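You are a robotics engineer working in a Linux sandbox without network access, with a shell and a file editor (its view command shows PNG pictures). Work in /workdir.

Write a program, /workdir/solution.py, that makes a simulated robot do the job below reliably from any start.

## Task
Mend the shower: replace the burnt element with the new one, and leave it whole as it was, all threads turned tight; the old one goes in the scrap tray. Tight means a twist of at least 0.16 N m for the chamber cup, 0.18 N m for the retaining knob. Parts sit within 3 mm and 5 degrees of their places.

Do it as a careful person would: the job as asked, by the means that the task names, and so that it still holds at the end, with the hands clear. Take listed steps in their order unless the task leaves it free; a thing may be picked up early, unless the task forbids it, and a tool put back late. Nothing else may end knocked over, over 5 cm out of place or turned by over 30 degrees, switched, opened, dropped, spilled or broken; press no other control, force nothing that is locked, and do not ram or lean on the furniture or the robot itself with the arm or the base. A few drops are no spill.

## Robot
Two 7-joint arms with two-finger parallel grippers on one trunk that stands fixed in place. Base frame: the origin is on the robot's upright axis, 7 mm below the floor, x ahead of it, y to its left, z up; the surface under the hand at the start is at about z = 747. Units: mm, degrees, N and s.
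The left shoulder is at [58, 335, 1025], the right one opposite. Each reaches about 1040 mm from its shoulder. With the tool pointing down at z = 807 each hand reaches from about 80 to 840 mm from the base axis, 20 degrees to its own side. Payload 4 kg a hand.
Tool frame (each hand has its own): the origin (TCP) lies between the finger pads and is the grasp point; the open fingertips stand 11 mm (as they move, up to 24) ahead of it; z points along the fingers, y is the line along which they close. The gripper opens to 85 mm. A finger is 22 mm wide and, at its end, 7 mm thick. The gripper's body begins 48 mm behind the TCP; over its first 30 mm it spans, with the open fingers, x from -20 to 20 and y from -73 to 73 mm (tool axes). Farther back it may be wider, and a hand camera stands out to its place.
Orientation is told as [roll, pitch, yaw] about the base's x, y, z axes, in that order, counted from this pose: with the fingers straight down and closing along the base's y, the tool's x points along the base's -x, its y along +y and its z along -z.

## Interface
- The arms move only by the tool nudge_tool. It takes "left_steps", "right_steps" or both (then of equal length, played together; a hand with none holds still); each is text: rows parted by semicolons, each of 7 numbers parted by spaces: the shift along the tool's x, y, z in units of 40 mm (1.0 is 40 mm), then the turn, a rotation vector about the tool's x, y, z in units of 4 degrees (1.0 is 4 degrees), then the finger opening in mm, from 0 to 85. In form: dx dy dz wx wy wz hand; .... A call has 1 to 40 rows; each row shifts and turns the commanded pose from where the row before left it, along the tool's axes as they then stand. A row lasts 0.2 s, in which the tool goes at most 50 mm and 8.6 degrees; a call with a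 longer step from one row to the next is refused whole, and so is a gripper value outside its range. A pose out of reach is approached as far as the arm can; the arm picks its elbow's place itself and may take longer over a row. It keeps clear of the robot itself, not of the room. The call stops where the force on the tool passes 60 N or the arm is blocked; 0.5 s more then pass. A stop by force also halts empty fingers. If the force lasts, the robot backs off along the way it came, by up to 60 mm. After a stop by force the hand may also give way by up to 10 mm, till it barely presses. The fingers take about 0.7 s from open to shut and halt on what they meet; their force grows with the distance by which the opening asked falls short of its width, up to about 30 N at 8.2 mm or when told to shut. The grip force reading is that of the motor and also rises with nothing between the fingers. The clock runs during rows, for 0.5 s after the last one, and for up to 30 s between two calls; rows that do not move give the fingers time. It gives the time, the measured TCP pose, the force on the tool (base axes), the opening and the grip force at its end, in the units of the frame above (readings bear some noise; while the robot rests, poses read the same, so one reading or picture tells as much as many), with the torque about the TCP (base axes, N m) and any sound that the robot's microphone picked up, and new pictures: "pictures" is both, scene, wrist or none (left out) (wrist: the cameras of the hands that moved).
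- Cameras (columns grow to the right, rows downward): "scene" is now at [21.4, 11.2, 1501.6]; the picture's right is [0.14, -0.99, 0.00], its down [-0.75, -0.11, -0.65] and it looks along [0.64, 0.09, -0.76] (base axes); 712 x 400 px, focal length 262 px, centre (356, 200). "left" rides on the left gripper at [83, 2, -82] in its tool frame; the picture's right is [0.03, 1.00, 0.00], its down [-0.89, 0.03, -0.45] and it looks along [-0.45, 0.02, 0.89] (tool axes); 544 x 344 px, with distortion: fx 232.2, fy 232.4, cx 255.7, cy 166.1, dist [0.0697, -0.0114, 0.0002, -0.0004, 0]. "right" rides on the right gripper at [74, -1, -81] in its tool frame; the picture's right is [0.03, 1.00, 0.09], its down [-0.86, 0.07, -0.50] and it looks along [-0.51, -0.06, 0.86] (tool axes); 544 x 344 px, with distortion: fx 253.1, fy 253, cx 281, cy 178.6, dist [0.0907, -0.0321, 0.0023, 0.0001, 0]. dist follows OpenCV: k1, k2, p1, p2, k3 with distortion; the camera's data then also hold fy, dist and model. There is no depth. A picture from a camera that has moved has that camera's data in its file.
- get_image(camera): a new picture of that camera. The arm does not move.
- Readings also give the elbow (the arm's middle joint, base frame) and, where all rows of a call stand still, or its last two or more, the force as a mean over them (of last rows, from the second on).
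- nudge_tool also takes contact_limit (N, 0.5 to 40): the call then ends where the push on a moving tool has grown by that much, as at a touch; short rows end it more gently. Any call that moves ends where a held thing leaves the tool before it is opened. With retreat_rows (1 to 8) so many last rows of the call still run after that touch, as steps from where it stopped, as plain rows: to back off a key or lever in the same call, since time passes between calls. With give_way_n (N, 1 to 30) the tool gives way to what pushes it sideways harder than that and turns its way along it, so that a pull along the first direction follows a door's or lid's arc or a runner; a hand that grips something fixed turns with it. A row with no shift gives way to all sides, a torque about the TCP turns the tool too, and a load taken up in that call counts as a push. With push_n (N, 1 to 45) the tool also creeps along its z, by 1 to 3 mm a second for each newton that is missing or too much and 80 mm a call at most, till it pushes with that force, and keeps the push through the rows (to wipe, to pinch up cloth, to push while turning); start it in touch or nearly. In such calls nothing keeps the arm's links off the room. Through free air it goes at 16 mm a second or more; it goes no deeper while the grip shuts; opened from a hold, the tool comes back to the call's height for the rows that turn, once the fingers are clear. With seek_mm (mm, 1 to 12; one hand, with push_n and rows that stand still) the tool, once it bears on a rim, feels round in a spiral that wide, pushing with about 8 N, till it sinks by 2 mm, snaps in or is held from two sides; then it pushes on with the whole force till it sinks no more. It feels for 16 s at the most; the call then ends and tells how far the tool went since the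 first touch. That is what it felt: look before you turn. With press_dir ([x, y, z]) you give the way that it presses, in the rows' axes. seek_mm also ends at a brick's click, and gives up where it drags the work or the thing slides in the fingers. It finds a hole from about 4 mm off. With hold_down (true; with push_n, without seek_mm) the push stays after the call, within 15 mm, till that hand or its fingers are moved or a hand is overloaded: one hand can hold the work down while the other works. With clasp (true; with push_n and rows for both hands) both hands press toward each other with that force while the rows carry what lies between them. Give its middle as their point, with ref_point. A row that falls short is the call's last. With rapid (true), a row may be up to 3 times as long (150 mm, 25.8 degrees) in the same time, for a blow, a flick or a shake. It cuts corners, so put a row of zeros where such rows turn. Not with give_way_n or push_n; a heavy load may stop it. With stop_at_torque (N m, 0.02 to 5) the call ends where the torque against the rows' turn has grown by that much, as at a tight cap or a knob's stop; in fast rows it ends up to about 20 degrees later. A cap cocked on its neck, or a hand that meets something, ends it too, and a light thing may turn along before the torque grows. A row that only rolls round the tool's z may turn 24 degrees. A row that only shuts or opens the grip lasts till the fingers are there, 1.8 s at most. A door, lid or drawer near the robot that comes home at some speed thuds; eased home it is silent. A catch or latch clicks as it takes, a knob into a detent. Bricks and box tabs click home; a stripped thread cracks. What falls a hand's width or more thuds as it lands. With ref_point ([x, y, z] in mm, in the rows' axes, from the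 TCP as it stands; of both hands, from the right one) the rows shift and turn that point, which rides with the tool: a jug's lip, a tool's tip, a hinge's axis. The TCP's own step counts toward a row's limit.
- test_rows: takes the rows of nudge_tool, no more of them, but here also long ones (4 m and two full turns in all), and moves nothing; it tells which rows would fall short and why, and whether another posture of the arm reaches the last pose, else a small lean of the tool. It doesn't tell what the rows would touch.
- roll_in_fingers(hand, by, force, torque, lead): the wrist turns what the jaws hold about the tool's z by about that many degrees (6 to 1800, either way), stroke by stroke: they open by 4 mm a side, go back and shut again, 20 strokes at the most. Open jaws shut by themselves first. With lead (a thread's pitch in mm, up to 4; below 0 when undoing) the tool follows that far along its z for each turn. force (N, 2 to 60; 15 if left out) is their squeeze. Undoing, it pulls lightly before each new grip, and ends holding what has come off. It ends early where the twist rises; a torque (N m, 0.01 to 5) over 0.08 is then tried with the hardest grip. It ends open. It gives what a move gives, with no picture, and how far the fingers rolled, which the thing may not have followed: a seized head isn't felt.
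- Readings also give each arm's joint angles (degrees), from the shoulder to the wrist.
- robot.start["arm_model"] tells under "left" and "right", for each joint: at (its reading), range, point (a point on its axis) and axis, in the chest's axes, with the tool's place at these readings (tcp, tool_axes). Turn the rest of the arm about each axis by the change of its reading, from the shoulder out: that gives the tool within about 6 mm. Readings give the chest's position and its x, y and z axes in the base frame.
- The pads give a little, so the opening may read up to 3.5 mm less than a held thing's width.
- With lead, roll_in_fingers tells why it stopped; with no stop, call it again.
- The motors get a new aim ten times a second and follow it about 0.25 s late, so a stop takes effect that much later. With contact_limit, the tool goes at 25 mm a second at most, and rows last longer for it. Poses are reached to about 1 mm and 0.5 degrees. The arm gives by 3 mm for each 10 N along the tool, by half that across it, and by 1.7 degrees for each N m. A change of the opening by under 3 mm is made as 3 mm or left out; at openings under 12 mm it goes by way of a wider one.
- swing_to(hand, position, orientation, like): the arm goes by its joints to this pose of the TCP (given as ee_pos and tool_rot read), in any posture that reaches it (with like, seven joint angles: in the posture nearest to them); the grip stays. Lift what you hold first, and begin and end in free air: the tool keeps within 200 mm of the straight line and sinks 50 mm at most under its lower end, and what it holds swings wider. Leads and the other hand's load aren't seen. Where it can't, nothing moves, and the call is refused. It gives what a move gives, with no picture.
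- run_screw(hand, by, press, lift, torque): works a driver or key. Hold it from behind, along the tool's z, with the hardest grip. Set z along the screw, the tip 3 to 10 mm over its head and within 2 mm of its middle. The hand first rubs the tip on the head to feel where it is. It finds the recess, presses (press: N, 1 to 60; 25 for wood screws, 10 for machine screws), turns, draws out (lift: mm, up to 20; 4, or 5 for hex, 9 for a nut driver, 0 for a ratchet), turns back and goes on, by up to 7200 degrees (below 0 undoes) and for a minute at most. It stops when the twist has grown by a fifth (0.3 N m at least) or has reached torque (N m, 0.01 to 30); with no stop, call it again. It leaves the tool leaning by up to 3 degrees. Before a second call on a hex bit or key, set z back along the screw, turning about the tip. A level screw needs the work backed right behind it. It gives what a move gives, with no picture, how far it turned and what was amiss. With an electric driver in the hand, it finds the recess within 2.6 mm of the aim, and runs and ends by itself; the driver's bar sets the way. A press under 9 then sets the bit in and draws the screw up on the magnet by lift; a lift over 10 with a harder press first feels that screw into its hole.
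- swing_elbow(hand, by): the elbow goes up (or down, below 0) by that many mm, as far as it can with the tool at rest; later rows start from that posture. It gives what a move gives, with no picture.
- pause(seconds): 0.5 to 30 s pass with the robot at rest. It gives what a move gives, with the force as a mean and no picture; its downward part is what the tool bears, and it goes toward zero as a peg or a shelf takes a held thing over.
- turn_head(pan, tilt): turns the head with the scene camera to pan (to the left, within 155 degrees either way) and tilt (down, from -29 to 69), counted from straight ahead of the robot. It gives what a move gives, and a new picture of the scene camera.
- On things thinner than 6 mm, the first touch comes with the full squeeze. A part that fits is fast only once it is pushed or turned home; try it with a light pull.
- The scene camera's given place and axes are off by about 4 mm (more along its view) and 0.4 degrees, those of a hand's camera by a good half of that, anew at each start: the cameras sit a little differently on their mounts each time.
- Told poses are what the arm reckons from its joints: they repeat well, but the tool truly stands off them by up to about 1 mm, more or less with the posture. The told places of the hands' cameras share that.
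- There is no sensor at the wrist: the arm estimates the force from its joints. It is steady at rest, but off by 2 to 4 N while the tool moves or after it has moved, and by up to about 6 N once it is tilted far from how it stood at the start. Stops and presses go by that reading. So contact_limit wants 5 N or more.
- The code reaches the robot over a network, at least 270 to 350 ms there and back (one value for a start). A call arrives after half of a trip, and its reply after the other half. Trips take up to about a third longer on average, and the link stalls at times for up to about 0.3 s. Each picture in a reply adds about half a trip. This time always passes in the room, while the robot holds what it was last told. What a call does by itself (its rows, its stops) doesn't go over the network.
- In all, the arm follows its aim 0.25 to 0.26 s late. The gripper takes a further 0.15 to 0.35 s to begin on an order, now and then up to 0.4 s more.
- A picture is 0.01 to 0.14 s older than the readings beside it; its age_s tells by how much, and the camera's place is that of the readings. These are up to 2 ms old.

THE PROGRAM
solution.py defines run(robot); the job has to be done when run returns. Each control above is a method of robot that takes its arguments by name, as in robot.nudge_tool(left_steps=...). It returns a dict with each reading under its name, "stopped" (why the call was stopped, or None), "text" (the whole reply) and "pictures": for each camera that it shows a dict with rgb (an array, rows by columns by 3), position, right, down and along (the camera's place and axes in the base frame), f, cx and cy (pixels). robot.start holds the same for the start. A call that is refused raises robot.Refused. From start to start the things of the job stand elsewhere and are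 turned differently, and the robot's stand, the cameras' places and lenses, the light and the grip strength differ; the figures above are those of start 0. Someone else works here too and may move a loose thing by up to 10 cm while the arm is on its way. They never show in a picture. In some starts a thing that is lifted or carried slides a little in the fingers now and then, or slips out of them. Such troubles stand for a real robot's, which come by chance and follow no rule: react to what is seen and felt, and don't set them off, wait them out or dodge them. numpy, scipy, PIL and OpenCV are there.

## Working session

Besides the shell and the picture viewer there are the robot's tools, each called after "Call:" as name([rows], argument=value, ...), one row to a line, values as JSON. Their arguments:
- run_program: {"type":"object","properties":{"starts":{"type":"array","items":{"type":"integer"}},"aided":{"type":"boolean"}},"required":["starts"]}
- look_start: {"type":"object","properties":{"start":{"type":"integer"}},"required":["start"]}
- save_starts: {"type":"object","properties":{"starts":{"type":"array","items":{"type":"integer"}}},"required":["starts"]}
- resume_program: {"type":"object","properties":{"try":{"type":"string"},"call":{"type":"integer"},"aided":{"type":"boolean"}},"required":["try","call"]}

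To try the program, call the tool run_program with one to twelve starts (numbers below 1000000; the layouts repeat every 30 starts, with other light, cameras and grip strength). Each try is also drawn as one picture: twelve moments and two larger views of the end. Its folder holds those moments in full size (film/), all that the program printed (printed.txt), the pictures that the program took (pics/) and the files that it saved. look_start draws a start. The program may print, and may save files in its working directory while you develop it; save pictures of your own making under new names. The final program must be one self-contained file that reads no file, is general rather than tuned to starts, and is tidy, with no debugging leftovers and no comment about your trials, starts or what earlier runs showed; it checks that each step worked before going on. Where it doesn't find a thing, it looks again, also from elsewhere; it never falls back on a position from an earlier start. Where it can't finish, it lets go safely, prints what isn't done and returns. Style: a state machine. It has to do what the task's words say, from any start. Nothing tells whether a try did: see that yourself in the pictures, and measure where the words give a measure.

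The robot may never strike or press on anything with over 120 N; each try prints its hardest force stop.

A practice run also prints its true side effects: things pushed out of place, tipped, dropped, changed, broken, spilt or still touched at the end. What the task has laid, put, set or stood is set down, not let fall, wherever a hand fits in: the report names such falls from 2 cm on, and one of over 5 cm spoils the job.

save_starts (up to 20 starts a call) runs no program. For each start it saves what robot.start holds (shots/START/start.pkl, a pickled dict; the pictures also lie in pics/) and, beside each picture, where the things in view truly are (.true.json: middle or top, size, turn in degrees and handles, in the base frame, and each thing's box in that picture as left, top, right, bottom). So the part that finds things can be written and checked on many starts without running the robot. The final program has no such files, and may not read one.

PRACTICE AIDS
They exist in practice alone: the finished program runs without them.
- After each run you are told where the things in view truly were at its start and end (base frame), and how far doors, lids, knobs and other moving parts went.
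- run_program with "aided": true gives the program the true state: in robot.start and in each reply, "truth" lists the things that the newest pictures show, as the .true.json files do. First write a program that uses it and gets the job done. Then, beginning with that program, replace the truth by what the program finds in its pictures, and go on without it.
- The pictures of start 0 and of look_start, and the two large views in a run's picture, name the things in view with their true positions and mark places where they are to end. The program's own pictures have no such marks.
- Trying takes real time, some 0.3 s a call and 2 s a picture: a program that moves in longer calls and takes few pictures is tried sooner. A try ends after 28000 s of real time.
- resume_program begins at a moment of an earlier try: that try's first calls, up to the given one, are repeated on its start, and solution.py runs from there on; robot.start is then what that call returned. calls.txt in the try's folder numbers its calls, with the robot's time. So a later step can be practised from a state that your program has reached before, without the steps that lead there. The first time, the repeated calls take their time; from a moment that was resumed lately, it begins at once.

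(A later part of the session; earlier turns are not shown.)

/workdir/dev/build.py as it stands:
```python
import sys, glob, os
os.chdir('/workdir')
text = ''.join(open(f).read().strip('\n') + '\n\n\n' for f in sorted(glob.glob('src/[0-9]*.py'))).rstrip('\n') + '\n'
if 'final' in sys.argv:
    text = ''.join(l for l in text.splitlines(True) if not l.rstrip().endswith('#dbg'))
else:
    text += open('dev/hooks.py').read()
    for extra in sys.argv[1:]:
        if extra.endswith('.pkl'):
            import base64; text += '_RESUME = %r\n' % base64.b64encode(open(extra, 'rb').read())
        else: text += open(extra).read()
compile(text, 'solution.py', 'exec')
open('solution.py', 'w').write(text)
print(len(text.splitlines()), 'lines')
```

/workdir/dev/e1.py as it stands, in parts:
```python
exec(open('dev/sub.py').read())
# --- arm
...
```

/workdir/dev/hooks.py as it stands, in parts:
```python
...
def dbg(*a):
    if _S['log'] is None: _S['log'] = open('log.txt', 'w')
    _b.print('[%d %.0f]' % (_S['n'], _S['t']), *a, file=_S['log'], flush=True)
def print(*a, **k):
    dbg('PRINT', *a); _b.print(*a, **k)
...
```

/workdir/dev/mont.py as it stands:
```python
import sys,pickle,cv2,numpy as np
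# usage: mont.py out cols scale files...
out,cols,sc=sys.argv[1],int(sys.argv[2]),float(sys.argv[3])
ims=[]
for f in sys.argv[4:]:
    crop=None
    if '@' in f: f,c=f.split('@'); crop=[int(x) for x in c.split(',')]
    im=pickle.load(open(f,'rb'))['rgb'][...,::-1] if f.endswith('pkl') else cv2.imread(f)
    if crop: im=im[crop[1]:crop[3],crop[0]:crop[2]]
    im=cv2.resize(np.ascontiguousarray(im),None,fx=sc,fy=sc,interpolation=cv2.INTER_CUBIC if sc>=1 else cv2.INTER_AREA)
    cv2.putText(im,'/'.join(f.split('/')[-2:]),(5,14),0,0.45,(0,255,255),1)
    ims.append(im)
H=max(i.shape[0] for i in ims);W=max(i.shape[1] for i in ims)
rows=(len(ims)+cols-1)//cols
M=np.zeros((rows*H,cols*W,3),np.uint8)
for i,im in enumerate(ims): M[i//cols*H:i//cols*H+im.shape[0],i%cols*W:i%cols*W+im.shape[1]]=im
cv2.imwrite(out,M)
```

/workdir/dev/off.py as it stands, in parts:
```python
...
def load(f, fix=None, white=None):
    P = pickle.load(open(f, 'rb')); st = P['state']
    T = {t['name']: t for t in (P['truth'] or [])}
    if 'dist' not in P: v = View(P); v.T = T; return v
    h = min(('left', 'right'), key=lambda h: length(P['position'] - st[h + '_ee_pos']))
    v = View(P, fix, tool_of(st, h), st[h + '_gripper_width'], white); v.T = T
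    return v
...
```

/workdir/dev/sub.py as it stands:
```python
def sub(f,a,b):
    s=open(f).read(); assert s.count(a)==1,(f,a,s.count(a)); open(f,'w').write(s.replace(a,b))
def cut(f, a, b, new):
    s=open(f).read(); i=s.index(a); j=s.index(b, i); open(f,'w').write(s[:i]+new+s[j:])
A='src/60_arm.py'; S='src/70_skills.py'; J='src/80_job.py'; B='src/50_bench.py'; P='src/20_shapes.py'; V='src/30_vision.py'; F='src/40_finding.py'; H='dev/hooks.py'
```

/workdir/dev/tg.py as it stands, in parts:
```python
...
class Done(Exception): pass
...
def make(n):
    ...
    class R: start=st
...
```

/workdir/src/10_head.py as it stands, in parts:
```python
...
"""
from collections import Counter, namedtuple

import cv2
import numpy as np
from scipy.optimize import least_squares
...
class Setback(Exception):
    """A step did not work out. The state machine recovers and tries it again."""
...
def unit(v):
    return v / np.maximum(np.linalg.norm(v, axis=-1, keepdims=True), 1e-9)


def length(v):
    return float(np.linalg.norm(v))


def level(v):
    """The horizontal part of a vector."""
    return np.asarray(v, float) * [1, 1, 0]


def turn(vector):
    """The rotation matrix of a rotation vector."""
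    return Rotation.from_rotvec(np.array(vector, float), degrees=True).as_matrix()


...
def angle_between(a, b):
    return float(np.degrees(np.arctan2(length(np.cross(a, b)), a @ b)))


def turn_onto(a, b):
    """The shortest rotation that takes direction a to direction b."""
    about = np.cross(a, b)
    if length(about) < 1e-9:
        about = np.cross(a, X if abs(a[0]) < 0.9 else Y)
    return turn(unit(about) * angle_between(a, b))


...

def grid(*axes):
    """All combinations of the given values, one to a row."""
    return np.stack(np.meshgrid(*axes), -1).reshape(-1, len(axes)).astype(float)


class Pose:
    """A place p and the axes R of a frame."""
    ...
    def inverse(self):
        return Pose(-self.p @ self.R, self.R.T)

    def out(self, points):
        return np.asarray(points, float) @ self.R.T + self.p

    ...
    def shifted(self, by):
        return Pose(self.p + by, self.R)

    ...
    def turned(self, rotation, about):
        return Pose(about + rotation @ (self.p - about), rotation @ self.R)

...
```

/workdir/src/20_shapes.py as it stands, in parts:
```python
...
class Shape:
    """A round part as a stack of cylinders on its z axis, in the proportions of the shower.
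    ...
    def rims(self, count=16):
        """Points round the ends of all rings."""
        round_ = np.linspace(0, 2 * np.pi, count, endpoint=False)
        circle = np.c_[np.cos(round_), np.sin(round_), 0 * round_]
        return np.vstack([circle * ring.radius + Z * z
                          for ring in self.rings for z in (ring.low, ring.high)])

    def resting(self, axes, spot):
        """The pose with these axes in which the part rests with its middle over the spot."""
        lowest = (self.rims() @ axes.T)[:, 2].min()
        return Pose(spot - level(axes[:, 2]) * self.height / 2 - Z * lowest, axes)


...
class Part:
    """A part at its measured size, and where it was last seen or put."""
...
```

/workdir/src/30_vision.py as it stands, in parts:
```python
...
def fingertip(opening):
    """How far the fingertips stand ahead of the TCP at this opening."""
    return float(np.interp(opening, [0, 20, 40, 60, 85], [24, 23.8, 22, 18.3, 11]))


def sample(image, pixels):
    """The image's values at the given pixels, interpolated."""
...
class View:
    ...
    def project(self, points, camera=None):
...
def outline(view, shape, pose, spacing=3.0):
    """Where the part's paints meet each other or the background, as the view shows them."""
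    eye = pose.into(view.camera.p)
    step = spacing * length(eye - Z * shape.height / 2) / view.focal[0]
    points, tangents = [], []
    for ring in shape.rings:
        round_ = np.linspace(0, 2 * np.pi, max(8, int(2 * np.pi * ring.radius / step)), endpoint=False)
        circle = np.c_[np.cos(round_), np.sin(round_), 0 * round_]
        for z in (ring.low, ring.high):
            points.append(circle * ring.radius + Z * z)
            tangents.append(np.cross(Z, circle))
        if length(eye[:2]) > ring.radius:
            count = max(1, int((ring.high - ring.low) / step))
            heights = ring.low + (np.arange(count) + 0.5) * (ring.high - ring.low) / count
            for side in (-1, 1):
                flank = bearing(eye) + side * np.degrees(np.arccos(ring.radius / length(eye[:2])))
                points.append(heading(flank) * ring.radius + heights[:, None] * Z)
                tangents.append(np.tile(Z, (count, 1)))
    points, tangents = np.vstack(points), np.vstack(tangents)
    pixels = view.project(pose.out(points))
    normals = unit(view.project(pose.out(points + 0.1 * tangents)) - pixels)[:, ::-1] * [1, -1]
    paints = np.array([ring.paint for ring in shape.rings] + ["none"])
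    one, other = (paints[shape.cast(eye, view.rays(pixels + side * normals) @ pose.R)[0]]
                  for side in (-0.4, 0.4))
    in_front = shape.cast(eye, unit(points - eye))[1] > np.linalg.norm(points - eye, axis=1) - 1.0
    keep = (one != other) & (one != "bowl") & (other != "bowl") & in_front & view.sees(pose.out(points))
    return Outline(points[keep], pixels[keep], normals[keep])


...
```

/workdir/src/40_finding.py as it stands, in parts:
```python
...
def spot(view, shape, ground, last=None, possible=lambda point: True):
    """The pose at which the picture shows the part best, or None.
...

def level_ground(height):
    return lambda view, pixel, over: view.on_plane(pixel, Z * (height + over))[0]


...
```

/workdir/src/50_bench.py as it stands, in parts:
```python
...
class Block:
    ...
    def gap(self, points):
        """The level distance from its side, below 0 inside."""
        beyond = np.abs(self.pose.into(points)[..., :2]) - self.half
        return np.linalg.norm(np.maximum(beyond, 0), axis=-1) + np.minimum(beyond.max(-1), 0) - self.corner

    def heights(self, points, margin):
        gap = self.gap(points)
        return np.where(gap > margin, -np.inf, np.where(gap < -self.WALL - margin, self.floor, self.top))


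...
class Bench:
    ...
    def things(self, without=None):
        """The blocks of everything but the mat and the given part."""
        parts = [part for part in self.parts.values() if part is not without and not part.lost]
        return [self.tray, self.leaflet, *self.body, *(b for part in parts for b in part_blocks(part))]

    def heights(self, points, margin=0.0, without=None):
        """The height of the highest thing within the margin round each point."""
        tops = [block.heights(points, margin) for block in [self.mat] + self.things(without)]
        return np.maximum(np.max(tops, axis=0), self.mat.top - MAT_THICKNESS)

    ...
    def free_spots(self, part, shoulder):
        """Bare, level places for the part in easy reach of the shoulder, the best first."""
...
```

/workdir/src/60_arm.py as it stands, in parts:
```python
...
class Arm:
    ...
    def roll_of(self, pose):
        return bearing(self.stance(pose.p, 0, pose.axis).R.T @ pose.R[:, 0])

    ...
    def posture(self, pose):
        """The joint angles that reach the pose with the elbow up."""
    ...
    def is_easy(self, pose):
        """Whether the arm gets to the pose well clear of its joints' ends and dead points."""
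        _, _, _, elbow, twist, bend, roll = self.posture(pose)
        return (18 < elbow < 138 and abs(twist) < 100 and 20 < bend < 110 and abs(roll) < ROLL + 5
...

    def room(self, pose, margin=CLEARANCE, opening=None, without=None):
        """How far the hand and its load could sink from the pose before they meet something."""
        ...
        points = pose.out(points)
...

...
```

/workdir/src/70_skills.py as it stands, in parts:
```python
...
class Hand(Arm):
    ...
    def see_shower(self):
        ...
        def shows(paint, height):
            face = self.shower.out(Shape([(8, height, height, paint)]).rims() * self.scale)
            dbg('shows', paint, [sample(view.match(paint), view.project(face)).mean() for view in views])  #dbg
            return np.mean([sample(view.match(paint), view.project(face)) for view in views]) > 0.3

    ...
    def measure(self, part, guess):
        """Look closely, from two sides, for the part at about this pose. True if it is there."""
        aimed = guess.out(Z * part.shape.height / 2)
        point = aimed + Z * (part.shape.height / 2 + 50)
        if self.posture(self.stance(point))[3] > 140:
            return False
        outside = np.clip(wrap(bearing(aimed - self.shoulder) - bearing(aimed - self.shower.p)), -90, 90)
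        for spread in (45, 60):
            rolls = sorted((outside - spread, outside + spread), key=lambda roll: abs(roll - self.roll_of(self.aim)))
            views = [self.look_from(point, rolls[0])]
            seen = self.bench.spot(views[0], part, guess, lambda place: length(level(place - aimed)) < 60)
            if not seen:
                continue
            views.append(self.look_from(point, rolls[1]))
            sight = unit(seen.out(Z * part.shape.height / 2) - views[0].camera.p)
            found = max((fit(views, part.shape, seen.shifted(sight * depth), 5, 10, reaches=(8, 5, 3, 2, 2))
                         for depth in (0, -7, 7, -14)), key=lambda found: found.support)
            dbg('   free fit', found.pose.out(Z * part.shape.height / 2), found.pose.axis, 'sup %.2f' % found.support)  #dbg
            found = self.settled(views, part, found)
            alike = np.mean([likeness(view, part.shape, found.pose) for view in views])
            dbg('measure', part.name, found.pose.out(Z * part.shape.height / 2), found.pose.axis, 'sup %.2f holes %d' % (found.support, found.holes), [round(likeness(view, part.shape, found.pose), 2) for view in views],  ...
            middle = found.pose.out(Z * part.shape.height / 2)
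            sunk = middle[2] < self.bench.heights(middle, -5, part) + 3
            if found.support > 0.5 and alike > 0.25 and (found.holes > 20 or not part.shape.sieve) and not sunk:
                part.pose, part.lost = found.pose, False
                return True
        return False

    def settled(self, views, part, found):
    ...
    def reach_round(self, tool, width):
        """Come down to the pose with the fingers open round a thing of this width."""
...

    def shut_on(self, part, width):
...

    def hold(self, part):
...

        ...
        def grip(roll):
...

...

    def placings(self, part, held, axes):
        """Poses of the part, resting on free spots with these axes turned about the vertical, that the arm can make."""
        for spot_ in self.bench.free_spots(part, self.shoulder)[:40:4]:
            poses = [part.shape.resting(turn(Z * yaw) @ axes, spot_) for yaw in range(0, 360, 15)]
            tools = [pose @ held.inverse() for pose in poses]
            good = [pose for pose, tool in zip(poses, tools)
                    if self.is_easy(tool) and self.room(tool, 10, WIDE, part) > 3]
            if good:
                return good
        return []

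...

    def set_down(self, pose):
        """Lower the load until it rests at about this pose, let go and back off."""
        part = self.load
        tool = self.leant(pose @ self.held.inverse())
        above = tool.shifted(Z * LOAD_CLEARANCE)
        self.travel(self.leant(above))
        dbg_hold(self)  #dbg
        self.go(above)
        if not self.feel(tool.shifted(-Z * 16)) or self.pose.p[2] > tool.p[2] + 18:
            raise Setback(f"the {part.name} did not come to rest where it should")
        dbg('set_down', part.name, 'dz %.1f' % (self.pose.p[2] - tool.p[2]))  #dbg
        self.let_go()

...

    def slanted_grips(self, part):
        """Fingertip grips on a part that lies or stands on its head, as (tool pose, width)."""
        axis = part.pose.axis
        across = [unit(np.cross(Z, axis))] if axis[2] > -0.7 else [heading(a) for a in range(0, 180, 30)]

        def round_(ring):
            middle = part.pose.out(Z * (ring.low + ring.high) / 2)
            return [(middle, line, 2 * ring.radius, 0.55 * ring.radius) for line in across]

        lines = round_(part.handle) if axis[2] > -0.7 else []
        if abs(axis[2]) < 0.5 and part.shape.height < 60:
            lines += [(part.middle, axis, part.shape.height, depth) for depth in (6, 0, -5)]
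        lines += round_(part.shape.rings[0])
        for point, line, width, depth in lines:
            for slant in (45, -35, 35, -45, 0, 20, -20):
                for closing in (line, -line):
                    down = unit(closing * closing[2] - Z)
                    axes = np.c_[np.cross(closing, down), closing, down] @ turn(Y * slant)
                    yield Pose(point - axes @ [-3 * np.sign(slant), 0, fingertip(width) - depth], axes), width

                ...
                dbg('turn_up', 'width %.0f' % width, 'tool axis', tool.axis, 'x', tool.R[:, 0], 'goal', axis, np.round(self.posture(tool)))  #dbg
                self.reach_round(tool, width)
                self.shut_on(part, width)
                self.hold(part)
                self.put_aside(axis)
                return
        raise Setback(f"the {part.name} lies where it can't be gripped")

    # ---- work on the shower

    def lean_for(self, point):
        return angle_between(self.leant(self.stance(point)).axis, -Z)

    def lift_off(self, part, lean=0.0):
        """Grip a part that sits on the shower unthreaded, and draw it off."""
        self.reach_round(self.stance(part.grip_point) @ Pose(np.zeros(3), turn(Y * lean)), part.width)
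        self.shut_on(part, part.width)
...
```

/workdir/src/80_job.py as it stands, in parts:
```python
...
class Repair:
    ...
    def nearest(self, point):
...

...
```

```bash
cd /workdir && dev/l 028 | tail -12; ls runs/028_start129/*.pkl; python3 dev/mont.py pics/m.png 4 1.5 $(ls runs/028_start129/pics/*right.png | tail -7 | sed 's/$/@170,80,400,260/')
```

```text
[25 829] shut knob w-width -0.7 off [-2.29 -0.1  21.4 ]
[26 829] base knob T: off(tool) [ 0.53  0.12 -0.56] tilt 0/0
[35 849] axis [-0.19  0.98  0.  ] T:[603.0, -254.0, 758.0] yaw -168.0 tilt 87 z [737.0, 779.0] size 32.0
[37 852] axis [-0.19  0.98  0.  ] T:[603.0, -254.0, 758.0] yaw -168.0 tilt 87 z [737.0, 779.0] size 32.0
[39 855] axis [-0.19  0.98  0.  ] T:[603.0, -254.0, 758.0] yaw -168.0 tilt 87 z [737.0, 779.0] size 32.0
[41 858] axis [-0.19  0.98  0.  ] T:[603.0, -254.0, 758.0] yaw -168.0 tilt 87 z [737.0, 779.0] size 32.0
[43 862] axis [-0.19  0.98  0.  ] T:[603.0, -254.0, 758.0] yaw -168.0 tilt 87 z [737.0, 779.0] size 32.0
[45 865] axis [-0.19  0.98  0.  ] T:[603.0, -254.0, 758.0] yaw -168.0 tilt 87 z [737.0, 779.0] size 32.0
[47 868] axis [-0.19  0.98  0.  ] T:[603.0, -254.0, 758.0] yaw -168.0 tilt 87 z [737.0, 779.0] size 32.0
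[47 868] STATE close_shower
[47 868] PRINT Not done: leave the shower closed and tight
[47 868] END
runs/028_start129/rec.pkl
runs/028_start129/state_0.pkl
runs/028_start129/state_47.pkl
```

View /workdir/pics/m.png

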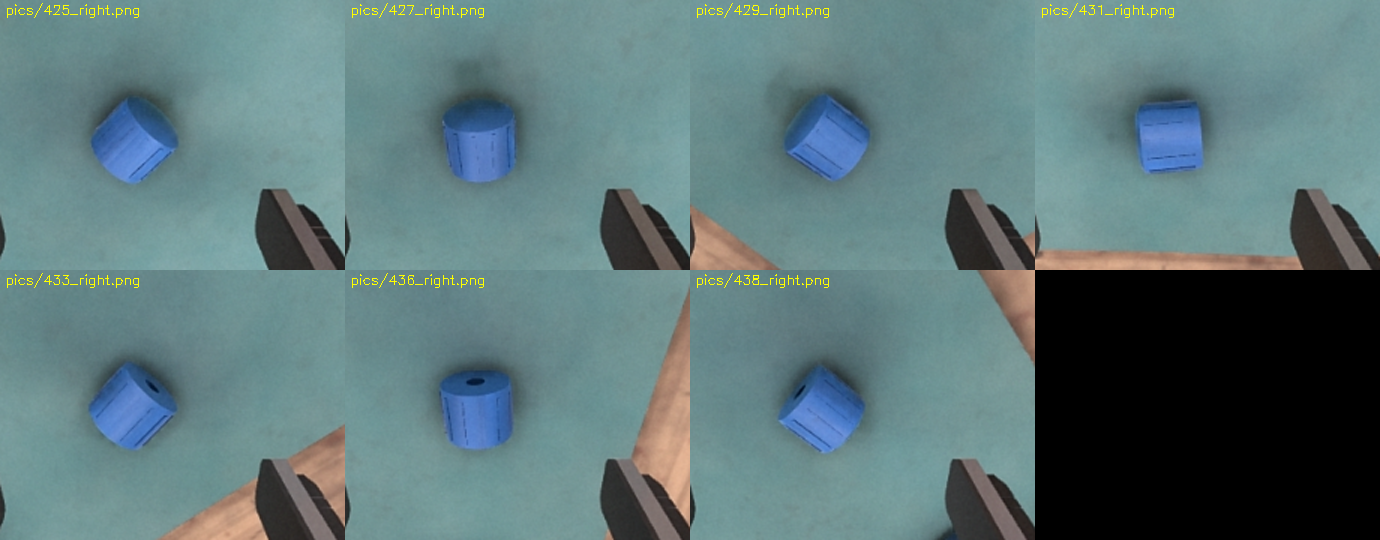

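```bash
cd /workdir && python3 - <<'EOF'
exec(open('dev/sub.py').read())
sub('src/10_head.py','''def grid(*axes):''','''def circle(count):
    """So many points round the unit circle."""
    angles = np.linspace(0, 2 * np.pi, count, endpoint=False)
    return np.c_[np.cos(angles), np.sin(angles), np.zeros(count)]


def grid(*axes):''')
sub(P,'''        round_ = np.linspace(0, 2 * np.pi, count, endpoint=False)
        circle = np.c_[np.cos(round_), np.sin(round_), 0 * round_]
        return np.vstack([circle * ring.radius + Z * z
''','''        return np.vstack([circle(count) * ring.radius + Z * z
''')
sub(V,'''        round_ = np.linspace(0, 2 * np.pi, max(8, int(2 * np.pi * ring.radius / step)), endpoint=False)
        circle = np.c_[np.cos(round_), np.sin(round_), 0 * round_]
        for z in (ring.low, ring.high):
            points.append(circle * ring.radius + Z * z)
            tangents.append(np.cross(Z, circle))
''','''        spokes = circle(max(8, int(2 * np.pi * ring.radius / step)))
        for z in (ring.low, ring.high):
            points.append(spokes * ring.radius + Z * z)
            tangents.append(np.cross(Z, spokes))
''')
sub(F,'''def level_ground(height):''','''def right_way_round(views, shape, pose):
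    """The knob's pose, turned end for end if need be: its foot is the end with the dark bore."""
    ends = [pose, pose @ Pose(Z * shape.height, turn(Y * 180))]
    view, end = max(((view, end) for view in views for end in ends),
                    key=lambda pair: unit(pair[1].p - pair[0].camera.p) @ pair[1].axis)
    centre, face = (np.median(sample(view.brightness, view.project(end.out(circle(16) * radius))))
                    for radius in (1.5, 10))
    dbg('bore', centre - face)  #dbg
    if centre > face - 0.4:
        ends.remove(end)
        return ends[0]
    return end


def level_ground(height):''')
sub(S,'''                part.pose, part.lost = found.pose, False
''','''                part.pose, part.lost = found.pose, False
                if part.name == "knob":
                    part.pose = right_way_round(views, part.shape, part.pose)
''')
sub(S,'''face = self.shower.out(Shape([(8, height, height, paint)]).rims() * self.scale)''','''face = self.shower.out((circle(16) * 8 + Z * height) * self.scale)''')
EOF
tail -2 runs/028_start129/calls.txt; python3 dev/build.py runs/028_start129/state_47.pkl
```

```text
383 867.8 s nudge_tool
384 868.1 s get_image
1729 lines
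```

Call:
resume_program(try="028_start129", call=384, aided=true)

```text
start 129: the program ran to its end; ended at 1871 s after 462 calls; force stops 0; side effects: none; picture: runs/029_start129/film.png
truly, at the start (base frame, mm): spray plate middle [636.0, -45.0, 839.0], turned -76.0 degrees; new element middle [484.0, -208.0, 744.0], turned 166.0 degrees; retaining knob middle [636.0, -45.0, 873.0], turned -76.0 degrees; scrap tray top [706.0, 186.0, 746.0], turned 85.0 degrees; clamped shower body middle [656.0, -40.0, 781.0], turned -76.0 degrees; scrap tray middle [706.0, 186.0, 753.0], turned 85.0 degrees
truly, at the end (base frame, mm): spray plate middle [636.0, -45.0, 839.0], turned -92.0 degrees; retaining knob middle [596.0, -226.0, 756.0], turned -23.0 degrees; burnt element middle [706.0, 185.0, 769.0], turned -106.0 degrees; scrap tray top [706.0, 186.0, 746.0], turned 85.0 degrees
close_shower: the knob won't stand up
close_shower: the knob won't stand up
close_shower: the knob won't stand up
close_shower: the knob won't stand up
close_shower: the knob won't stand up
Not done: leave the shower closed and tight
t=1871 calls=462
```

```bash
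cd /workdir && dev/l 029 | grep -v -e twist -e yaws | cut -c1-220
```

```text
[0 0] STATE close_shower
[6 882]    free fit [ 602.76 -254.49  757.72] [ 0.2  -0.97 -0.12] sup 0.79
[6 882] measure knob [ 602.48 -253.46  758.09] [ 0.19 -0.98  0.  ] sup 0.64 holes 0 [0.58, 0.58] T:[603.0, -254.0, 758.0] yaw -168.0 tilt 87 z [737.0, 779.0] size 32.0
[6 882] bore -0.5766051
[6 882] turn_up width 31 tool axis [ 0.  0. -1.] x [ 0.19 -0.98  0.  ] goal [-0.19  0.98 -0.  ] [  8.  49.   0.  84.  -0.  47. -87.]
[10 893] shut knob w-width -0.7 off [-0.01  0.09 13.21]
[11 893] base knob T: off(tool) [ 0.63 -0.32  0.09] tilt 87/90
[13 895] hold knob T: off(tool) [0.67 0.48 0.59] tilt 87/90
[16 902] set_down knob dz -0.4
[23 914]    free fit [ 595.94 -225.84  756.4 ] [-0.2   0.98  0.1 ] sup 0.81
[23 914] measure knob [ 595.79 -225.13  756.42] [-0.19  0.98  0.  ] sup 0.68 holes 0 [0.54, 0.58] T:[596.0, -226.0, 758.0] yaw -168.0 tilt 87 z [737.0, 779.0] size 32.0
[23 914] bore -0.5368407
[23 914] turn_up width 31 tool axis [ 0.  0. -1.] x [ 0.19 -0.98  0.  ] goal [-0.19  0.98  0.  ] [ 11.  49.   0.  85.  -0.  46. -90.]
[27 924] shut knob w-width -0.7 off [-0.39  0.47 13.68]
[28 924] base knob T: off(tool) [ 0.9   0.43 -1.58] tilt 87/90
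[30 926] hold knob T: off(tool) [ 1.37  0.11 -0.78] tilt 87/90
[33 934] set_down knob dz -2.0
[40 946]    free fit [ 596.23 -227.26  757.29] [ 0.19 -0.98 -0.12] sup 0.83
[40 946] measure knob [ 596.06 -226.29  757.43] [ 0.17 -0.99  0.  ] sup 0.68 holes 0 [0.55, 0.61] T:[596.0, -227.0, 758.0] yaw -169.0 tilt 87 z [737.0, 779.0] size 32.0
[40 946] bore -0.5671685
[40 946] turn_up width 31 tool axis [ 0.  0. -1.] x [ 0.17 -0.99  0.  ] goal [-0.17  0.99 -0.  ] [ 11.  49.   0.  84.  -0.  46. -91.]
[44 956] shut knob w-width -0.7 off [-0.29 -0.29 14.17]
[45 956] base knob T: off(tool) [ 0.69 -0.1  -0.57] tilt 88/90
[47 958] hold knob T: off(tool) [ 0.22 -0.29 -0.57] tilt 88/90
[50 965] set_down knob dz -1.1
[57 977]    free fit [ 595.9  -226.92  757.39] [-0.19  0.98  0.12] sup 0.81
[57 977] measure knob [ 595.75 -225.88  757.49] [-0.17  0.98  0.  ] sup 0.64 holes 0 [0.55, 0.59] T:[596.0, -226.0, 758.0] yaw -168.0 tilt 87 z [737.0, 779.0] size 32.0
[57 977] bore -0.61378175
[57 977] turn_up width 31 tool axis [ 0.  0. -1.] x [ 0.17 -0.98  0.  ] goal [-0.17  0.98  0.  ] [ 11.  49.   0.  85.   0.  46. -91.]
[61 987] shut knob w-width -0.7 off [ 0.09  0.12 14.31]
[62 987] base knob T: off(tool) [ 0.17 -0.11 -0.51] tilt 88/90
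[64 989] hold knob T: off(tool) [ 0.94  0.23 -0.01] tilt 88/90
[67 996] set_down knob dz -1.0
[74 1008]    free fit [ 595.24 -226.52  757.42] [-0.2   0.97  0.11] sup 0.83
[74 1008] measure knob [ 595.45 -225.46  756.55] [-0.19  0.98  0.  ] sup 0.61 holes 0 [0.56, 0.59] T:[596.0, -226.0, 758.0] yaw -168.0 tilt 87 z [737.0, 779.0] size 32.0
[74 1008] bore -0.5504476
[74 1008] turn_up width 31 tool axis [ 0.  0. -1.] x [ 0.19 -0.98  0.  ] goal [-0.19  0.98  0.  ] [ 11.  49.   0.  85.  -0.  46. -90.]
[78 1018] shut knob w-width -0.7 off [-0.08 -0.15 14.75]
[79 1018] base knob T: off(tool) [ 0.43  0.4  -1.45] tilt 88/90
[81 1020] hold knob T: off(tool) [ 0.1   0.02 -0.95] tilt 88/90
[84 1027] set_down knob dz -2.0
[86 1030] PRINT close_shower: the knob won't stand up
[90 1041] STATE close_shower
[95 1053] see_shower [0.29 0.32 0.74] sup 1.00 holes 61 T:[656.0, -40.0, 781.0] yaw -76.0 tilt 0 z [743.0, 819.0] size 148.0
[95 1053] shows blue [np.float32(0.0038629898), np.float32(0.004776815)]
[99 1062]    free fit [ 596.12 -227.08  757.45] [-0.2   0.97  0.12] sup 0.82
[99 1062] measure knob [ 596.22 -225.95  756.81] [-0.19  0.98  0.  ] sup 0.64 holes 0 [0.59, 0.54] T:[596.0, -227.0, 758.0] yaw -168.0 tilt 87 z [737.0, 779.0] size 32.0
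[99 1062] bore -0.47568607
[99 1062] turn_up width 31 tool axis [ 0.  0. -1.] x [ 0.19 -0.98  0.  ] goal [-0.19  0.98  0.  ] [ 11.  49.   0.  84.  -0.  46. -90.]
[103 1072] shut knob w-width -0.7 off [ 0.02 -0.28 15.39]
[104 1072] base knob T: off(tool) [ 0.99  0.14 -1.19] tilt 88/90
[106 1074] hold knob T: off(tool) [ 0.74 -0.11 -0.79] tilt 88/90
[109 1081] set_down knob dz -1.8
[116 1093]    free fit [ 595.99 -226.51  757.75] [-0.22  0.97  0.13] sup 0.77
[116 1093] measure knob [ 595.75 -225.4   757.96] [-0.2   0.98  0.  ] sup 0.66 holes 0 [0.6, 0.53] T:[596.0, -226.0, 758.0] yaw -167.0 tilt 87 z [737.0, 779.0] size 32.0
[116 1093] bore -0.38010794
[116 1093] turn_up width 31 tool axis [-0.11  0.56 -0.82] x [ 0.16 -0.8  -0.57] goal [0. 0. 1.] [ -7.  58.   0.  77. -37.  63. -48.]
[120 1104] shut knob w-width -0.3 off [ 3.59  0.32 13.63]
[121 1104] base knob T: off(tool) [ 0.5  0.2 -0.4] tilt 87/90
[123 1111] hold knob T: off(tool) [-0.03 -0.48 -0.15] tilt 177/0
[126 1118] set_down knob dz 3.8
[133 1132]    free fit [ 595.36 -225.31  757.38] [ 0.   -0.03  1.  ] sup 0.94
[133 1132] measure knob [ 595.33 -225.43  757.4 ] [0. 0. 1.] sup 0.86 holes 0 [0.63, 0.61] T:[595.0, -226.0, 756.0] yaw -22.0 tilt 180 z [743.0, 770.0] size 32.0
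[133 1132] bore -1.3430693
[133 1132] turn_up width 31 tool axis [ 0.  0. -1.] x [0. 1. 0.] goal [-0. -0.  0.] [11. 49.  0. 85. -0. 46. 79.]
[137 1147] shut knob w-width -2.2 off [-1.03 -0.19 13.8 ]
[138 1147] base knob T: off(tool) [-0.57 -0.53  1.4 ] tilt 180/180
[140 1149] hold knob T: off(tool) [-0.08  0.17  1.4 ] tilt 180/180
[143 1156] set_down knob dz 1.0
[150 1171]    free fit [ 596.11 -224.89  757.26] [ 0.01 -0.04  1.  ] sup 0.93
[150 1171] measure knob [ 596.2  -225.04  757.37] [0. 0. 1.] sup 0.86 holes 0 [0.61, 0.6] T:[596.0, -225.0, 756.0] yaw -22.0 tilt 180 z [743.0, 770.0] size 32.0
[150 1171] bore -1.458028
[150 1171] turn_up width 31 tool axis [ 0.  0. -1.] x [0. 1. 0.] goal [-0. -0.  0.] [11. 49.  0. 84. -0. 46. 79.]
[154 1186] shut knob w-width -2.2 off [-1.28  0.3  13.32]
[155 1186] base knob T: off(tool) [0.03 0.11 1.37] tilt 180/180
[157 1188] hold knob T: off(tool) [ 0.43 -0.2   0.48] tilt 180/180
[160 1195] set_down knob dz 0.6
[167 1210]    free fit [ 595.42 -223.52  757.1 ] [ 0.    0.04 -1.  ] sup 0.93
[167 1210] measure knob [ 595.41 -223.7   757.23] [ 0.  0. -1.] sup 0.92 holes 0 [0.63, 0.6] T:[595.0, -224.0, 756.0] yaw -22.0 tilt 180 z [743.0, 770.0] size 32.0
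[167 1210] bore -1.3683547
[167 1210] turn_up width 31 tool axis [ 0.  0. -1.] x [0. 1. 0.] goal [-0. -0.  0.] [11. 49.  0. 85. -0. 46. 79.]
[171 1225] shut knob w-width -2.2 off [ 0.25  0.08 15.07]
[172 1225] base knob T: off(tool) [-0.31 -0.33  1.23] tilt 180/180
[174 1227] hold knob T: off(tool) [-0.81 -0.02  0.23] tilt 180/180
[177 1234] set_down knob dz 0.3
[179 1237] PRINT close_shower: the knob won't stand up
[183 1250] STATE close_shower
[188 1261] see_shower [ 0.45 -0.04  0.54] sup 1.00 holes 60 T:[656.0, -40.0, 781.0] yaw -76.0 tilt 0 z [743.0, 819.0] size 148.0
[188 1261] shows blue [np.float32(0.0023358134), np.float32(0.0026235576)]
[192 1270]    free fit [ 595.75 -225.73  757.41] [-0.01  0.02 -1.  ] sup 0.93
[192 1270] measure knob [ 595.72 -225.84  757.44] [ 0.  0. -1.] sup 0.91 holes 0 [0.63, 0.6] T:[596.0, -226.0, 756.0] yaw -23.0 tilt 180 z [743.0, 770.0] size 32.0
[192 1270] bore -1.3744476
[192 1270] turn_up width 31 tool axis [ 0.  0. -1.] x [ 0. -1.  0.] goal [-0. -0.  0.] [  11.   49.    0.   85.   -0.   46. -101.]
[196 1280] shut knob w-width -2.2 off [-0.23 -0.32 15.46]
[197 1280] base knob T: off(tool) [0.16 0.4  1.44] tilt 180/180
[199 1282] hold knob T: off(tool) [0.36 0.5  0.84] tilt 180/180
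[202 1289] set_down knob dz 0.6
[209 1301]    free fit [ 595.86 -225.8   757.37] [ 0.01  0.03 -1.  ] sup 0.88
[209 1301] measure knob [ 595.76 -225.97  757.49] [ 0.  0. -1.] sup 0.89 holes 0 [0.6, 0.63] T:[596.0, -226.0, 756.0] yaw -23.0 tilt 180 z [743.0, 770.0] size 32.0
[209 1301] bore -1.3969946
[209 1301] turn_up width 31 tool axis [ 0.  0. -1.] x [0. 1. 0.] goal [-0. -0.  0.] [11. 49.  0. 85.  0. 46. 79.]
[213 1313] shut knob w-width -2.2 off [ 0.15  0.14 14.21]
[214 1313] base knob T: off(tool) [-0.03  0.37  1.49] tilt 180/180
[216 1316] hold knob T: off(tool) [-0.23  0.27  0.49] tilt 180/180
[219 1322] set_down knob dz 0.8
[226 1337]    free fit [ 596.07 -225.7   757.45] [-0.01 -0.04  1.  ] sup 0.87
[226 1337] measure knob [ 595.99 -225.94  757.58] [0. 0. 1.] sup 0.84 holes 0 [0.63, 0.6] T:[596.0, -226.0, 756.0] yaw -23.0 tilt 180 z [743.0, 770.0] size 32.0
[226 1337] bore -1.4843135
[226 1337] turn_up width 31 tool axis [ 0.  0. -1.] x [0. 1. 0.] goal [-0. -0.  0.] [11. 49.  0. 84.  0. 46. 79.]
[230 1352] shut knob w-width -2.2 off [-0.24 -0.03 13.32]
[231 1352] base knob T: off(tool) [-0.06 -0.02  1.58] tilt 180/180
[233 1354] hold knob T: off(tool) [ 0.74 -0.5   1.28] tilt 180/180
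[236 1361] set_down knob dz 0.8
[243 1376]    free fit [ 596.12 -224.73  757.33] [-0.01 -0.03  1.  ] sup 0.91
[243 1376] measure knob [ 596.01 -224.9   757.42] [0. 0. 1.] sup 0.91 holes 0 [0.63, 0.6] T:[596.0, -225.0, 756.0] yaw -23.0 tilt 180 z [743.0, 770.0] size 32.0
[243 1376] bore -1.4394088
[243 1376] turn_up width 31 tool axis [ 0.  0. -1.] x [0. 1. 0.] goal [-0. -0.  0.] [11. 49.  0. 84. -0. 46. 79.]
[247 1391] shut knob w-width -2.2 off [ 0.2  -0.02 14.08]
[248 1391] base knob T: off(tool) [-0.1  -0.03  1.42] tilt 180/180
[250 1393] hold knob T: off(tool) [-0.4   0.17  1.22] tilt 180/180
[253 1400] set_down knob dz 0.8
[260 1415]    free fit [ 595.97 -225.77  757.12] [-0.01  0.03 -1.  ] sup 0.95
[260 1415] measure knob [ 595.99 -225.9   757.15] [ 0.  0. -1.] sup 0.90 holes 0 [0.62, 0.6] T:[596.0, -226.0, 756.0] yaw -23.0 tilt 180 z [743.0, 770.0] size 32.0
[260 1415] bore -1.374362
[260 1415] turn_up width 31 tool axis [ 0.  0. -1.] x [0. 1. 0.] goal [-0. -0.  0.] [11. 49.  0. 84. -0. 46. 79.]
[264 1430] shut knob w-width -2.2 off [-0.1   0.07 13.05]
[265 1430] base knob T: off(tool) [-0.1   0.08  1.15] tilt 180/180
[267 1432] hold knob T: off(tool) [-0.5  -0.62  0.55] tilt 180/180
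[270 1439] set_down knob dz 0.8
[272 1442] PRINT close_shower: the knob won't stand up
[276 1454] STATE close_shower
[281 1466] see_shower [-0.02 -0.1   0.29] sup 1.00 holes 61 T:[656.0, -40.0, 781.0] yaw -76.0 tilt 0 z [743.0, 819.0] size 148.0
[281 1466] shows blue [np.float32(0.0032007634), np.float32(0.002151807)]
[285 1474]    free fit [ 596.17 -225.49  757.55] [-0.01 -0.03  1.  ] sup 0.91
[285 1474] measure knob [ 596.07 -225.64  757.58] [0. 0. 1.] sup 0.90 holes 0 [0.63, 0.59] T:[596.0, -226.0, 756.0] yaw -23.0 tilt 180 z [743.0, 770.0] size 32.0
[285 1474] bore -1.4481604
[285 1474] turn_up width 31 tool axis [ 0.  0. -1.] x [0. 1. 0.] goal [-0. -0.  0.] [11. 49.  0. 84.  0. 46. 79.]
[289 1490] shut knob w-width -2.2 off [-0.18 -0.66 15.12]
[290 1490] base knob T: off(tool) [-0.36 -0.73  1.58] tilt 180/180
[292 1492] hold knob T: off(tool) [-0.46 -0.43  0.68] tilt 180/180
[295 1499] set_down knob dz 1.0
[302 1514]    free fit [ 595.93 -224.94  756.93] [ 0.01 -0.02  1.  ] sup 0.94
[302 1514] measure knob [ 595.95 -225.04  757.  ] [0. 0. 1.] sup 0.92 holes 0 [0.62, 0.6] T:[596.0, -225.0, 756.0] yaw -23.0 tilt 180 z [743.0, 770.0] size 32.0
[302 1514] bore -1.3339405
[302 1514] turn_up width 31 tool axis [ 0.  0. -1.] x [0. 1. 0.] goal [-0. -0.  0.] [11. 49.  0. 84. -0. 46. 79.]
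[306 1529] shut knob w-width -2.2 off [ 0.72  0.03 14.7 ]
[307 1529] base knob T: off(tool) [0.04 0.08 1.  ] tilt 180/180
[309 1531] hold knob T: off(tool) [-0.29  0.07  0.8 ] tilt 180/180
[312 1538] set_down knob dz 0.5
[319 1552]    free fit [ 595.87 -226.02  757.08] [ 0.01 -0.03  1.  ] sup 0.93
[319 1552] measure knob [ 595.88 -226.2   757.21] [0. 0. 1.] sup 0.87 holes 0 [0.63, 0.59] T:[596.0, -226.0, 756.0] yaw -23.0 tilt 180 z [743.0, 770.0] size 32.0
[319 1552] bore -1.4011798
[319 1552] turn_up width 31 tool axis [ 0.  0. -1.] x [0. 1. 0.] goal [-0. -0.  0.] [11. 49.  0. 85. -0. 46. 79.]
[323 1567] shut knob w-width -2.2 off [ 0.1  -0.04 14.19]
[324 1567] base knob T: off(tool) [0.2  0.08 0.21] tilt 180/180
[326 1569] hold knob T: off(tool) [ 0.2  -0.02 -0.59] tilt 180/180
[329 1576] set_down knob dz -0.6
[336 1591]    free fit [ 596.46 -225.21  757.23] [-0.    0.03 -1.  ] sup 0.91
[336 1591] measure knob [ 596.42 -225.33  757.27] [ 0.  0. -1.] sup 0.88 holes 0 [0.63, 0.6] T:[596.0, -226.0, 756.0] yaw -22.0 tilt 180 z [743.0, 770.0] size 32.0
[336 1591] bore -1.3738787
[336 1591] turn_up width 31 tool axis [ 0.  0. -1.] x [0. 1. 0.] goal [-0. -0.  0.] [11. 49.  0. 84. -0. 46. 79.]
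[340 1606] shut knob w-width -2.2 off [ 0.77  0.44 12.33]
[341 1606] base knob T: off(tool) [-0.67  0.02  1.27] tilt 180/180
[343 1608] hold knob T: off(tool) [-0.97 -0.48  1.17] tilt 180/180
[346 1615] set_down knob dz 0.5
[353 1629]    free fit [ 595.54 -226.31  757.25] [ 0.01  0.03 -1.  ] sup 0.92
[353 1629] measure knob [ 595.45 -226.44  757.31] [ 0.  0. -1.] sup 0.89 holes 0 [0.63, 0.6] T:[595.0, -226.0, 756.0] yaw -22.0 tilt 180 z [743.0, 770.0] size 32.0
[353 1629] bore -1.4627533
[353 1629] turn_up width 31 tool axis [ 0.  0. -1.] x [0. 1. 0.] goal [-0. -0.  0.] [11. 49.  0. 85. -0. 46. 79.]
[357 1644] shut knob w-width -2.2 off [-0.36 -0.11 13.89]
[358 1644] base knob T: off(tool) [ 0.44 -0.55  1.31] tilt 180/180
[360 1646] hold knob T: off(tool) [-0.16 -0.05  0.7 ] tilt 180/180
[363 1653] set_down knob dz 0.6
[365 1656] PRINT close_shower: the knob won't stand up
[369 1668] STATE close_shower
[374 1680] see_shower [-0.08  0.06  0.23] sup 1.00 holes 61 T:[656.0, -40.0, 781.0] yaw -76.0 tilt 0 z [743.0, 819.0] size 148.0
[374 1680] shows blue [np.float32(0.0036436713), np.float32(0.00473975)]
[378 1688]    free fit [ 595.62 -224.55  757.27] [ 0.   -0.04  1.  ] sup 0.93
[378 1688] measure knob [ 595.54 -224.78  757.4 ] [0. 0. 1.] sup 0.87 holes 0 [0.63, 0.6] T:[596.0, -225.0, 756.0] yaw -22.0 tilt 180 z [743.0, 770.0] size 32.0
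[378 1688] bore -1.4133184
[378 1688] turn_up width 31 tool axis [ 0.  0. -1.] x [ 0. -1.  0.] goal [-0. -0.  0.] [  11.   49.    0.   85.   -0.   46. -101.]
[382 1698] shut knob w-width -2.2 off [ 0.16 -0.09 14.4 ]
[383 1698] base knob T: off(tool) [0.21 0.46 1.4 ] tilt 180/180
[385 1700] hold knob T: off(tool) [0.51 0.65 0.9 ] tilt 180/180
[388 1707] set_down knob dz 0.8
[395 1719]    free fit [ 595.86 -226.07  757.6 ] [-0.01 -0.03  1.  ] sup 0.91
[395 1719] measure knob [ 595.84 -226.21  757.64] [0. 0. 1.] sup 0.86 holes 0 [0.6, 0.63] T:[596.0, -226.0, 756.0] yaw -22.0 tilt 180 z [743.0, 770.0] size 32.0
[395 1719] bore -1.31616
[395 1719] turn_up width 31 tool axis [ 0.  0. -1.] x [0. 1. 0.] goal [-0. -0.  0.] [11. 49.  0. 85.  0. 46. 79.]
[399 1732] shut knob w-width -2.2 off [ 0.03  0.11 13.36]
[400 1732] base knob T: off(tool) [0.22 0.27 1.64] tilt 180/180
[402 1734] hold knob T: off(tool) [-0.18 -0.73  1.64] tilt 180/180
[405 1740] set_down knob dz 1.4
[412 1755]    free fit [ 595.82 -225.57  757.56] [ 0.01  0.03 -1.  ] sup 0.91
[412 1755] measure knob [ 595.75 -225.69  757.59] [ 0.  0. -1.] sup 0.87 holes 0 [0.63, 0.6] T:[596.0, -226.0, 756.0] yaw -22.0 tilt 180 z [743.0, 770.0] size 32.0
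[412 1755] bore -1.33075
[412 1755] turn_up width 31 tool axis [ 0.  0. -1.] x [0. 1. 0.] goal [-0. -0.  0.] [11. 49.  0. 85. -0. 46. 79.]
[416 1770] shut knob w-width -2.2 off [-0.12 -0.05 15.11]
[417 1770] base knob T: off(tool) [-0.31  0.2   1.59] tilt 180/180
[419 1772] hold knob T: off(tool) [-0.71 -0.3   1.79] tilt 180/180
[422 1779] set_down knob dz 1.0
[429 1794]    free fit [ 595.56 -225.17  757.06] [-0.03  0.02 -1.  ] sup 0.92
[429 1794] measure knob [ 595.8  -225.23  757.12] [ 0.  0. -1.] sup 0.90 holes 0 [0.62, 0.6] T:[596.0, -225.0, 756.0] yaw -22.0 tilt 180 z [743.0, 770.0] size 32.0
[429 1794] bore -1.3223854
[429 1794] turn_up width 31 tool axis [ 0.  0. -1.] x [0. 1. 0.] goal [-0. -0.  0.] [11. 49.  0. 84.  0. 46. 79.]
[433 1809] shut knob w-width -2.2 off [-0.05  0.27 15.08]
[434 1809] base knob T: off(tool) [ 0.22 -0.53  1.12] tilt 180/180
[436 1811] hold knob T: off(tool) [-0.18 -0.53  0.72] tilt 180/180
[439 1818] set_down knob dz 0.5
[446 1832]    free fit [ 595.96 -224.43  757.35] [-0.01 -0.03  1.  ] sup 0.88
[446 1832] measure knob [ 595.91 -224.57  757.41] [0. 0. 1.] sup 0.83 holes 0 [0.62, 0.6] T:[596.0, -225.0, 756.0] yaw -23.0 tilt 180 z [743.0, 770.0] size 32.0
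[446 1832] bore -1.4340519
[446 1832] turn_up width 31 tool axis [ 0.  0. -1.] x [0. 1. 0.] goal [-0. -0.  0.] [11. 49.  0. 84. -0. 46. 79.]
[450 1848] shut knob w-width -2.2 off [ 0.46  0.31 13.99]
[451 1848] base knob T: off(tool) [-0.44 -0.6   1.41] tilt 180/180
[453 1849] hold knob T: off(tool) [-0.13  0.2   0.81] tilt 180/180
[456 1856] set_down knob dz 0.8
[458 1859] PRINT close_shower: the knob won't stand up
[462 1871] PRINT Not done: leave the shower closed and tight
[462 1871] END
```

```bash
cd /workdir && python3 - <<'EOF'
exec(open('dev/sub.py').read())
cut(S,'    def placings(self','    def set_down(self','''    def placings(self, part, tool, axis=Z):
        """Poses on free spots, with its axis so inclined, to which this grip can bring the part; the best first."""
        held = tool.inverse() @ part.pose
        axes = turn_onto(part.pose.axis, axis) @ part.pose.R

        def effort(goal):
            return abs(self.roll_of(goal) - self.roll_of(tool)) + 3 * abs(self.posture(goal)[5] - 65)

        for place in self.bench.free_spots(part, self.shoulder)[:40:4]:
            goals = [part.shape.resting(turn(Z * yaw) @ axes, place) @ held.inverse() for yaw in range(0, 360, 15)]
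            for goal in sorted(filter(self.is_easy, goals), key=effort):
                if self.fits(goal, part, part.width, 10):
                    yield goal @ held

    def fits(self, tool, part, width, margin):
        """Whether the hand has room to open and shut on the part at this pose."""
        return all(self.room(tool, margin, width + more, part) > 1.5 for more in (0, 20))

    def put_aside(self):
        """Stand the load on a free spot."""
        pose = next(self.placings(self.load, self.pose), None)
        if not pose:
            raise Setback(f"there is no free spot for the {self.load.name}")
        self.set_down(pose)

''')
cut(S,'    def slanted_grips(self','    # ---- work on the shower','''    def slanted_grips(self, part, margin):
        """The possible fingertip grips on a part that lies or stands on its head, as (tool pose, width)."""
        axis, height = part.pose.axis, part.shape.height
        lying = axis[2] > -0.7
        across = [unit(np.cross(Z, axis))] if lying else circle(12)[:6]

        def round_(ring, depth):
            middle = part.pose.out(Z * (ring.low + ring.high) / 2)
            return [(middle, line, 2 * ring.radius, depth * ring.radius) for line in across]

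        lines = round_(part.handle, 0.55) if lying else []
        if abs(axis[2]) < 0.5 and height < 60:
            lines += [(part.middle, axis, height, depth) for depth in (6, 0, -5)]
        lines += round_(part.shape.rings[0], 0.55) + round_(part.shape.rings[0], 0.25)
        for point, line, width, depth in lines:
            for slant, closing in product((45, -35, 35, -45, 55, 0, 20, -20), (line, -line)):
                down = unit(closing * closing[2] - Z)
                axes = np.c_[np.cross(closing, down), closing, down] @ turn(Y * slant)
                tool = Pose(point - axes @ [-3 * np.sign(slant), 0, fingertip(width) - depth], axes)
                if self.is_easy(tool) and self.fits(tool, part, width, margin):
                    yield tool, width

    def ways_to_stand(self, part, margin):
        """Each as (grip, width, the part's pose afterwards)."""
        for tool, width in self.slanted_grips(part, margin):
            if tool.axis @ part.pose.axis < -0.45:
                yield from ((tool, width, pose) for pose in self.placings(part, tool))

    def ways_to_lay(self, part, margin):
        """Like ways_to_stand, but these lay the part down so that a second grip can stand it up."""
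        for tool, width in sorted(self.slanted_grips(part, margin), key=lambda grip: round(grip[0].axis[2], 1)):
            lying = level(part.pose.axis if part.pose.axis[2] > -0.7 else -tool.axis)
            for pose in self.placings(part, tool, unit(lying)) if length(lying) > 0.5 else ():
                laid = copy(part)
                laid.pose = pose
                if next(self.ways_to_stand(laid, 20), None):
                    yield tool, width, pose

    def turn_up(self, part, margin):
        """Stand the part up if it can be gripped for that; else lay it down where it can."""
        way = next(chain(self.ways_to_stand(part, margin), self.ways_to_lay(part, margin)), None)
        if not way:
            raise Setback(f"the {part.name} lies where it can't be gripped")
        tool, width, pose = way
        dbg('turn_up', 'width %.0f' % width, 'tool axis', tool.axis, 'x', tool.R[:, 0], 'goal', pose.axis, np.round(self.posture(tool)))  #dbg
        self.reach_round(tool, width)
        self.shut_on(part, width)
        self.hold(part)
        self.set_down(pose)

''')
sub('src/10_head.py','from collections import Counter, namedtuple\n','from collections import Counter, namedtuple\nfrom copy import copy\nfrom itertools import chain, product\n')
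sub(B,'''        parts = [part for part in self.parts.values() if part is not without and not part.lost]
''','''        parts = [part for part in self.parts.values() if not (part.lost or without and part.name == without.name)]
''')
EOF
python3 dev/build.py; cat > dev/tg2.py <<'EOF'
exec(open('/workdir/dev/tg.py').read().split("if __name__")[0])
import time,collections
from multiprocessing import Pool
def sim(job,part,rng):
    out=[]; h=job.nearest(part.pose.p)
    for i in range(5):
        if part.upright: return out
        h.reach_round=lambda t,w: out.append('w%.0f/%.0f'%(w,angle_between(t.axis,-Z)*np.sign(t.R[2,0]+1e-6)))
        h.shut_on=h.hold=lambda *a:None
        def sd(p): part.pose=p.turned(turn(Z*rng.normal()*3),p.p).shifted(rng.normal(size=3)*[1,1,0.8]-Z*.3)
        h.set_down=sd
        try: h.turn_up(part,6)
        except Setback: return out+['NONE']
    return out+['LOOP']
def one(n):
    rng=np.random.default_rng(n); job,T=make(n); b=job.bench; res=[]
    t=T['new element']; 
    for name in ('new element','knob','cup'):
        old=b.parts.get(name)
        for i in range(8):
            part=b.parts[name]=Part(name,job.scale,Pose(b.shower.p)); part.lost=True
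            ax=-Z if i%4==3 and name!='cup' else turn(Z*rng.uniform(0,360))@turn(Y*(90-part.shape.taper))@Z
            while True:
                p=b.shower.p+[rng.uniform(-200,130),rng.uniform(-230,230),0]
                if min(x.gap(p) for x in b.things(part))>part.shape.height/2+3 and abs(b.mat.gap(p))>25: break
            p[2]=b.heights(p)
            part.pose=part.shape.resting(turn_onto(Z,ax),p); part.lost=False
            t0=time.process_time(); o=sim(job,part,rng); res.append((name,'inv' if ax[2]<-.9 else 'lie',len(o),o[-1] if o[-1] in('NONE','LOOP') else 'ok',time.process_time()-t0,n,o,np.round(p-b.shower.p)))
        if old: b.parts[name]=old
        else: del b.parts[name]
    return res
with Pool(4) as pool: R=sum(pool.map(one,range(30)),[])
for k,v in sorted(collections.Counter(r[:4] for r in R).items()): print(k,v)
print('time mean %.1f max %.1f'%(np.mean([r[4] for r in R]),max(r[4] for r in R)))
for r in [r for r in R if r[3]!='ok'][:14]: print(r[:2],r[5:])
EOF
nproc; OMP_NUM_THREADS=1 timeout 550 python3 dev/tg2.py
```

```text
1740 lines
2
```

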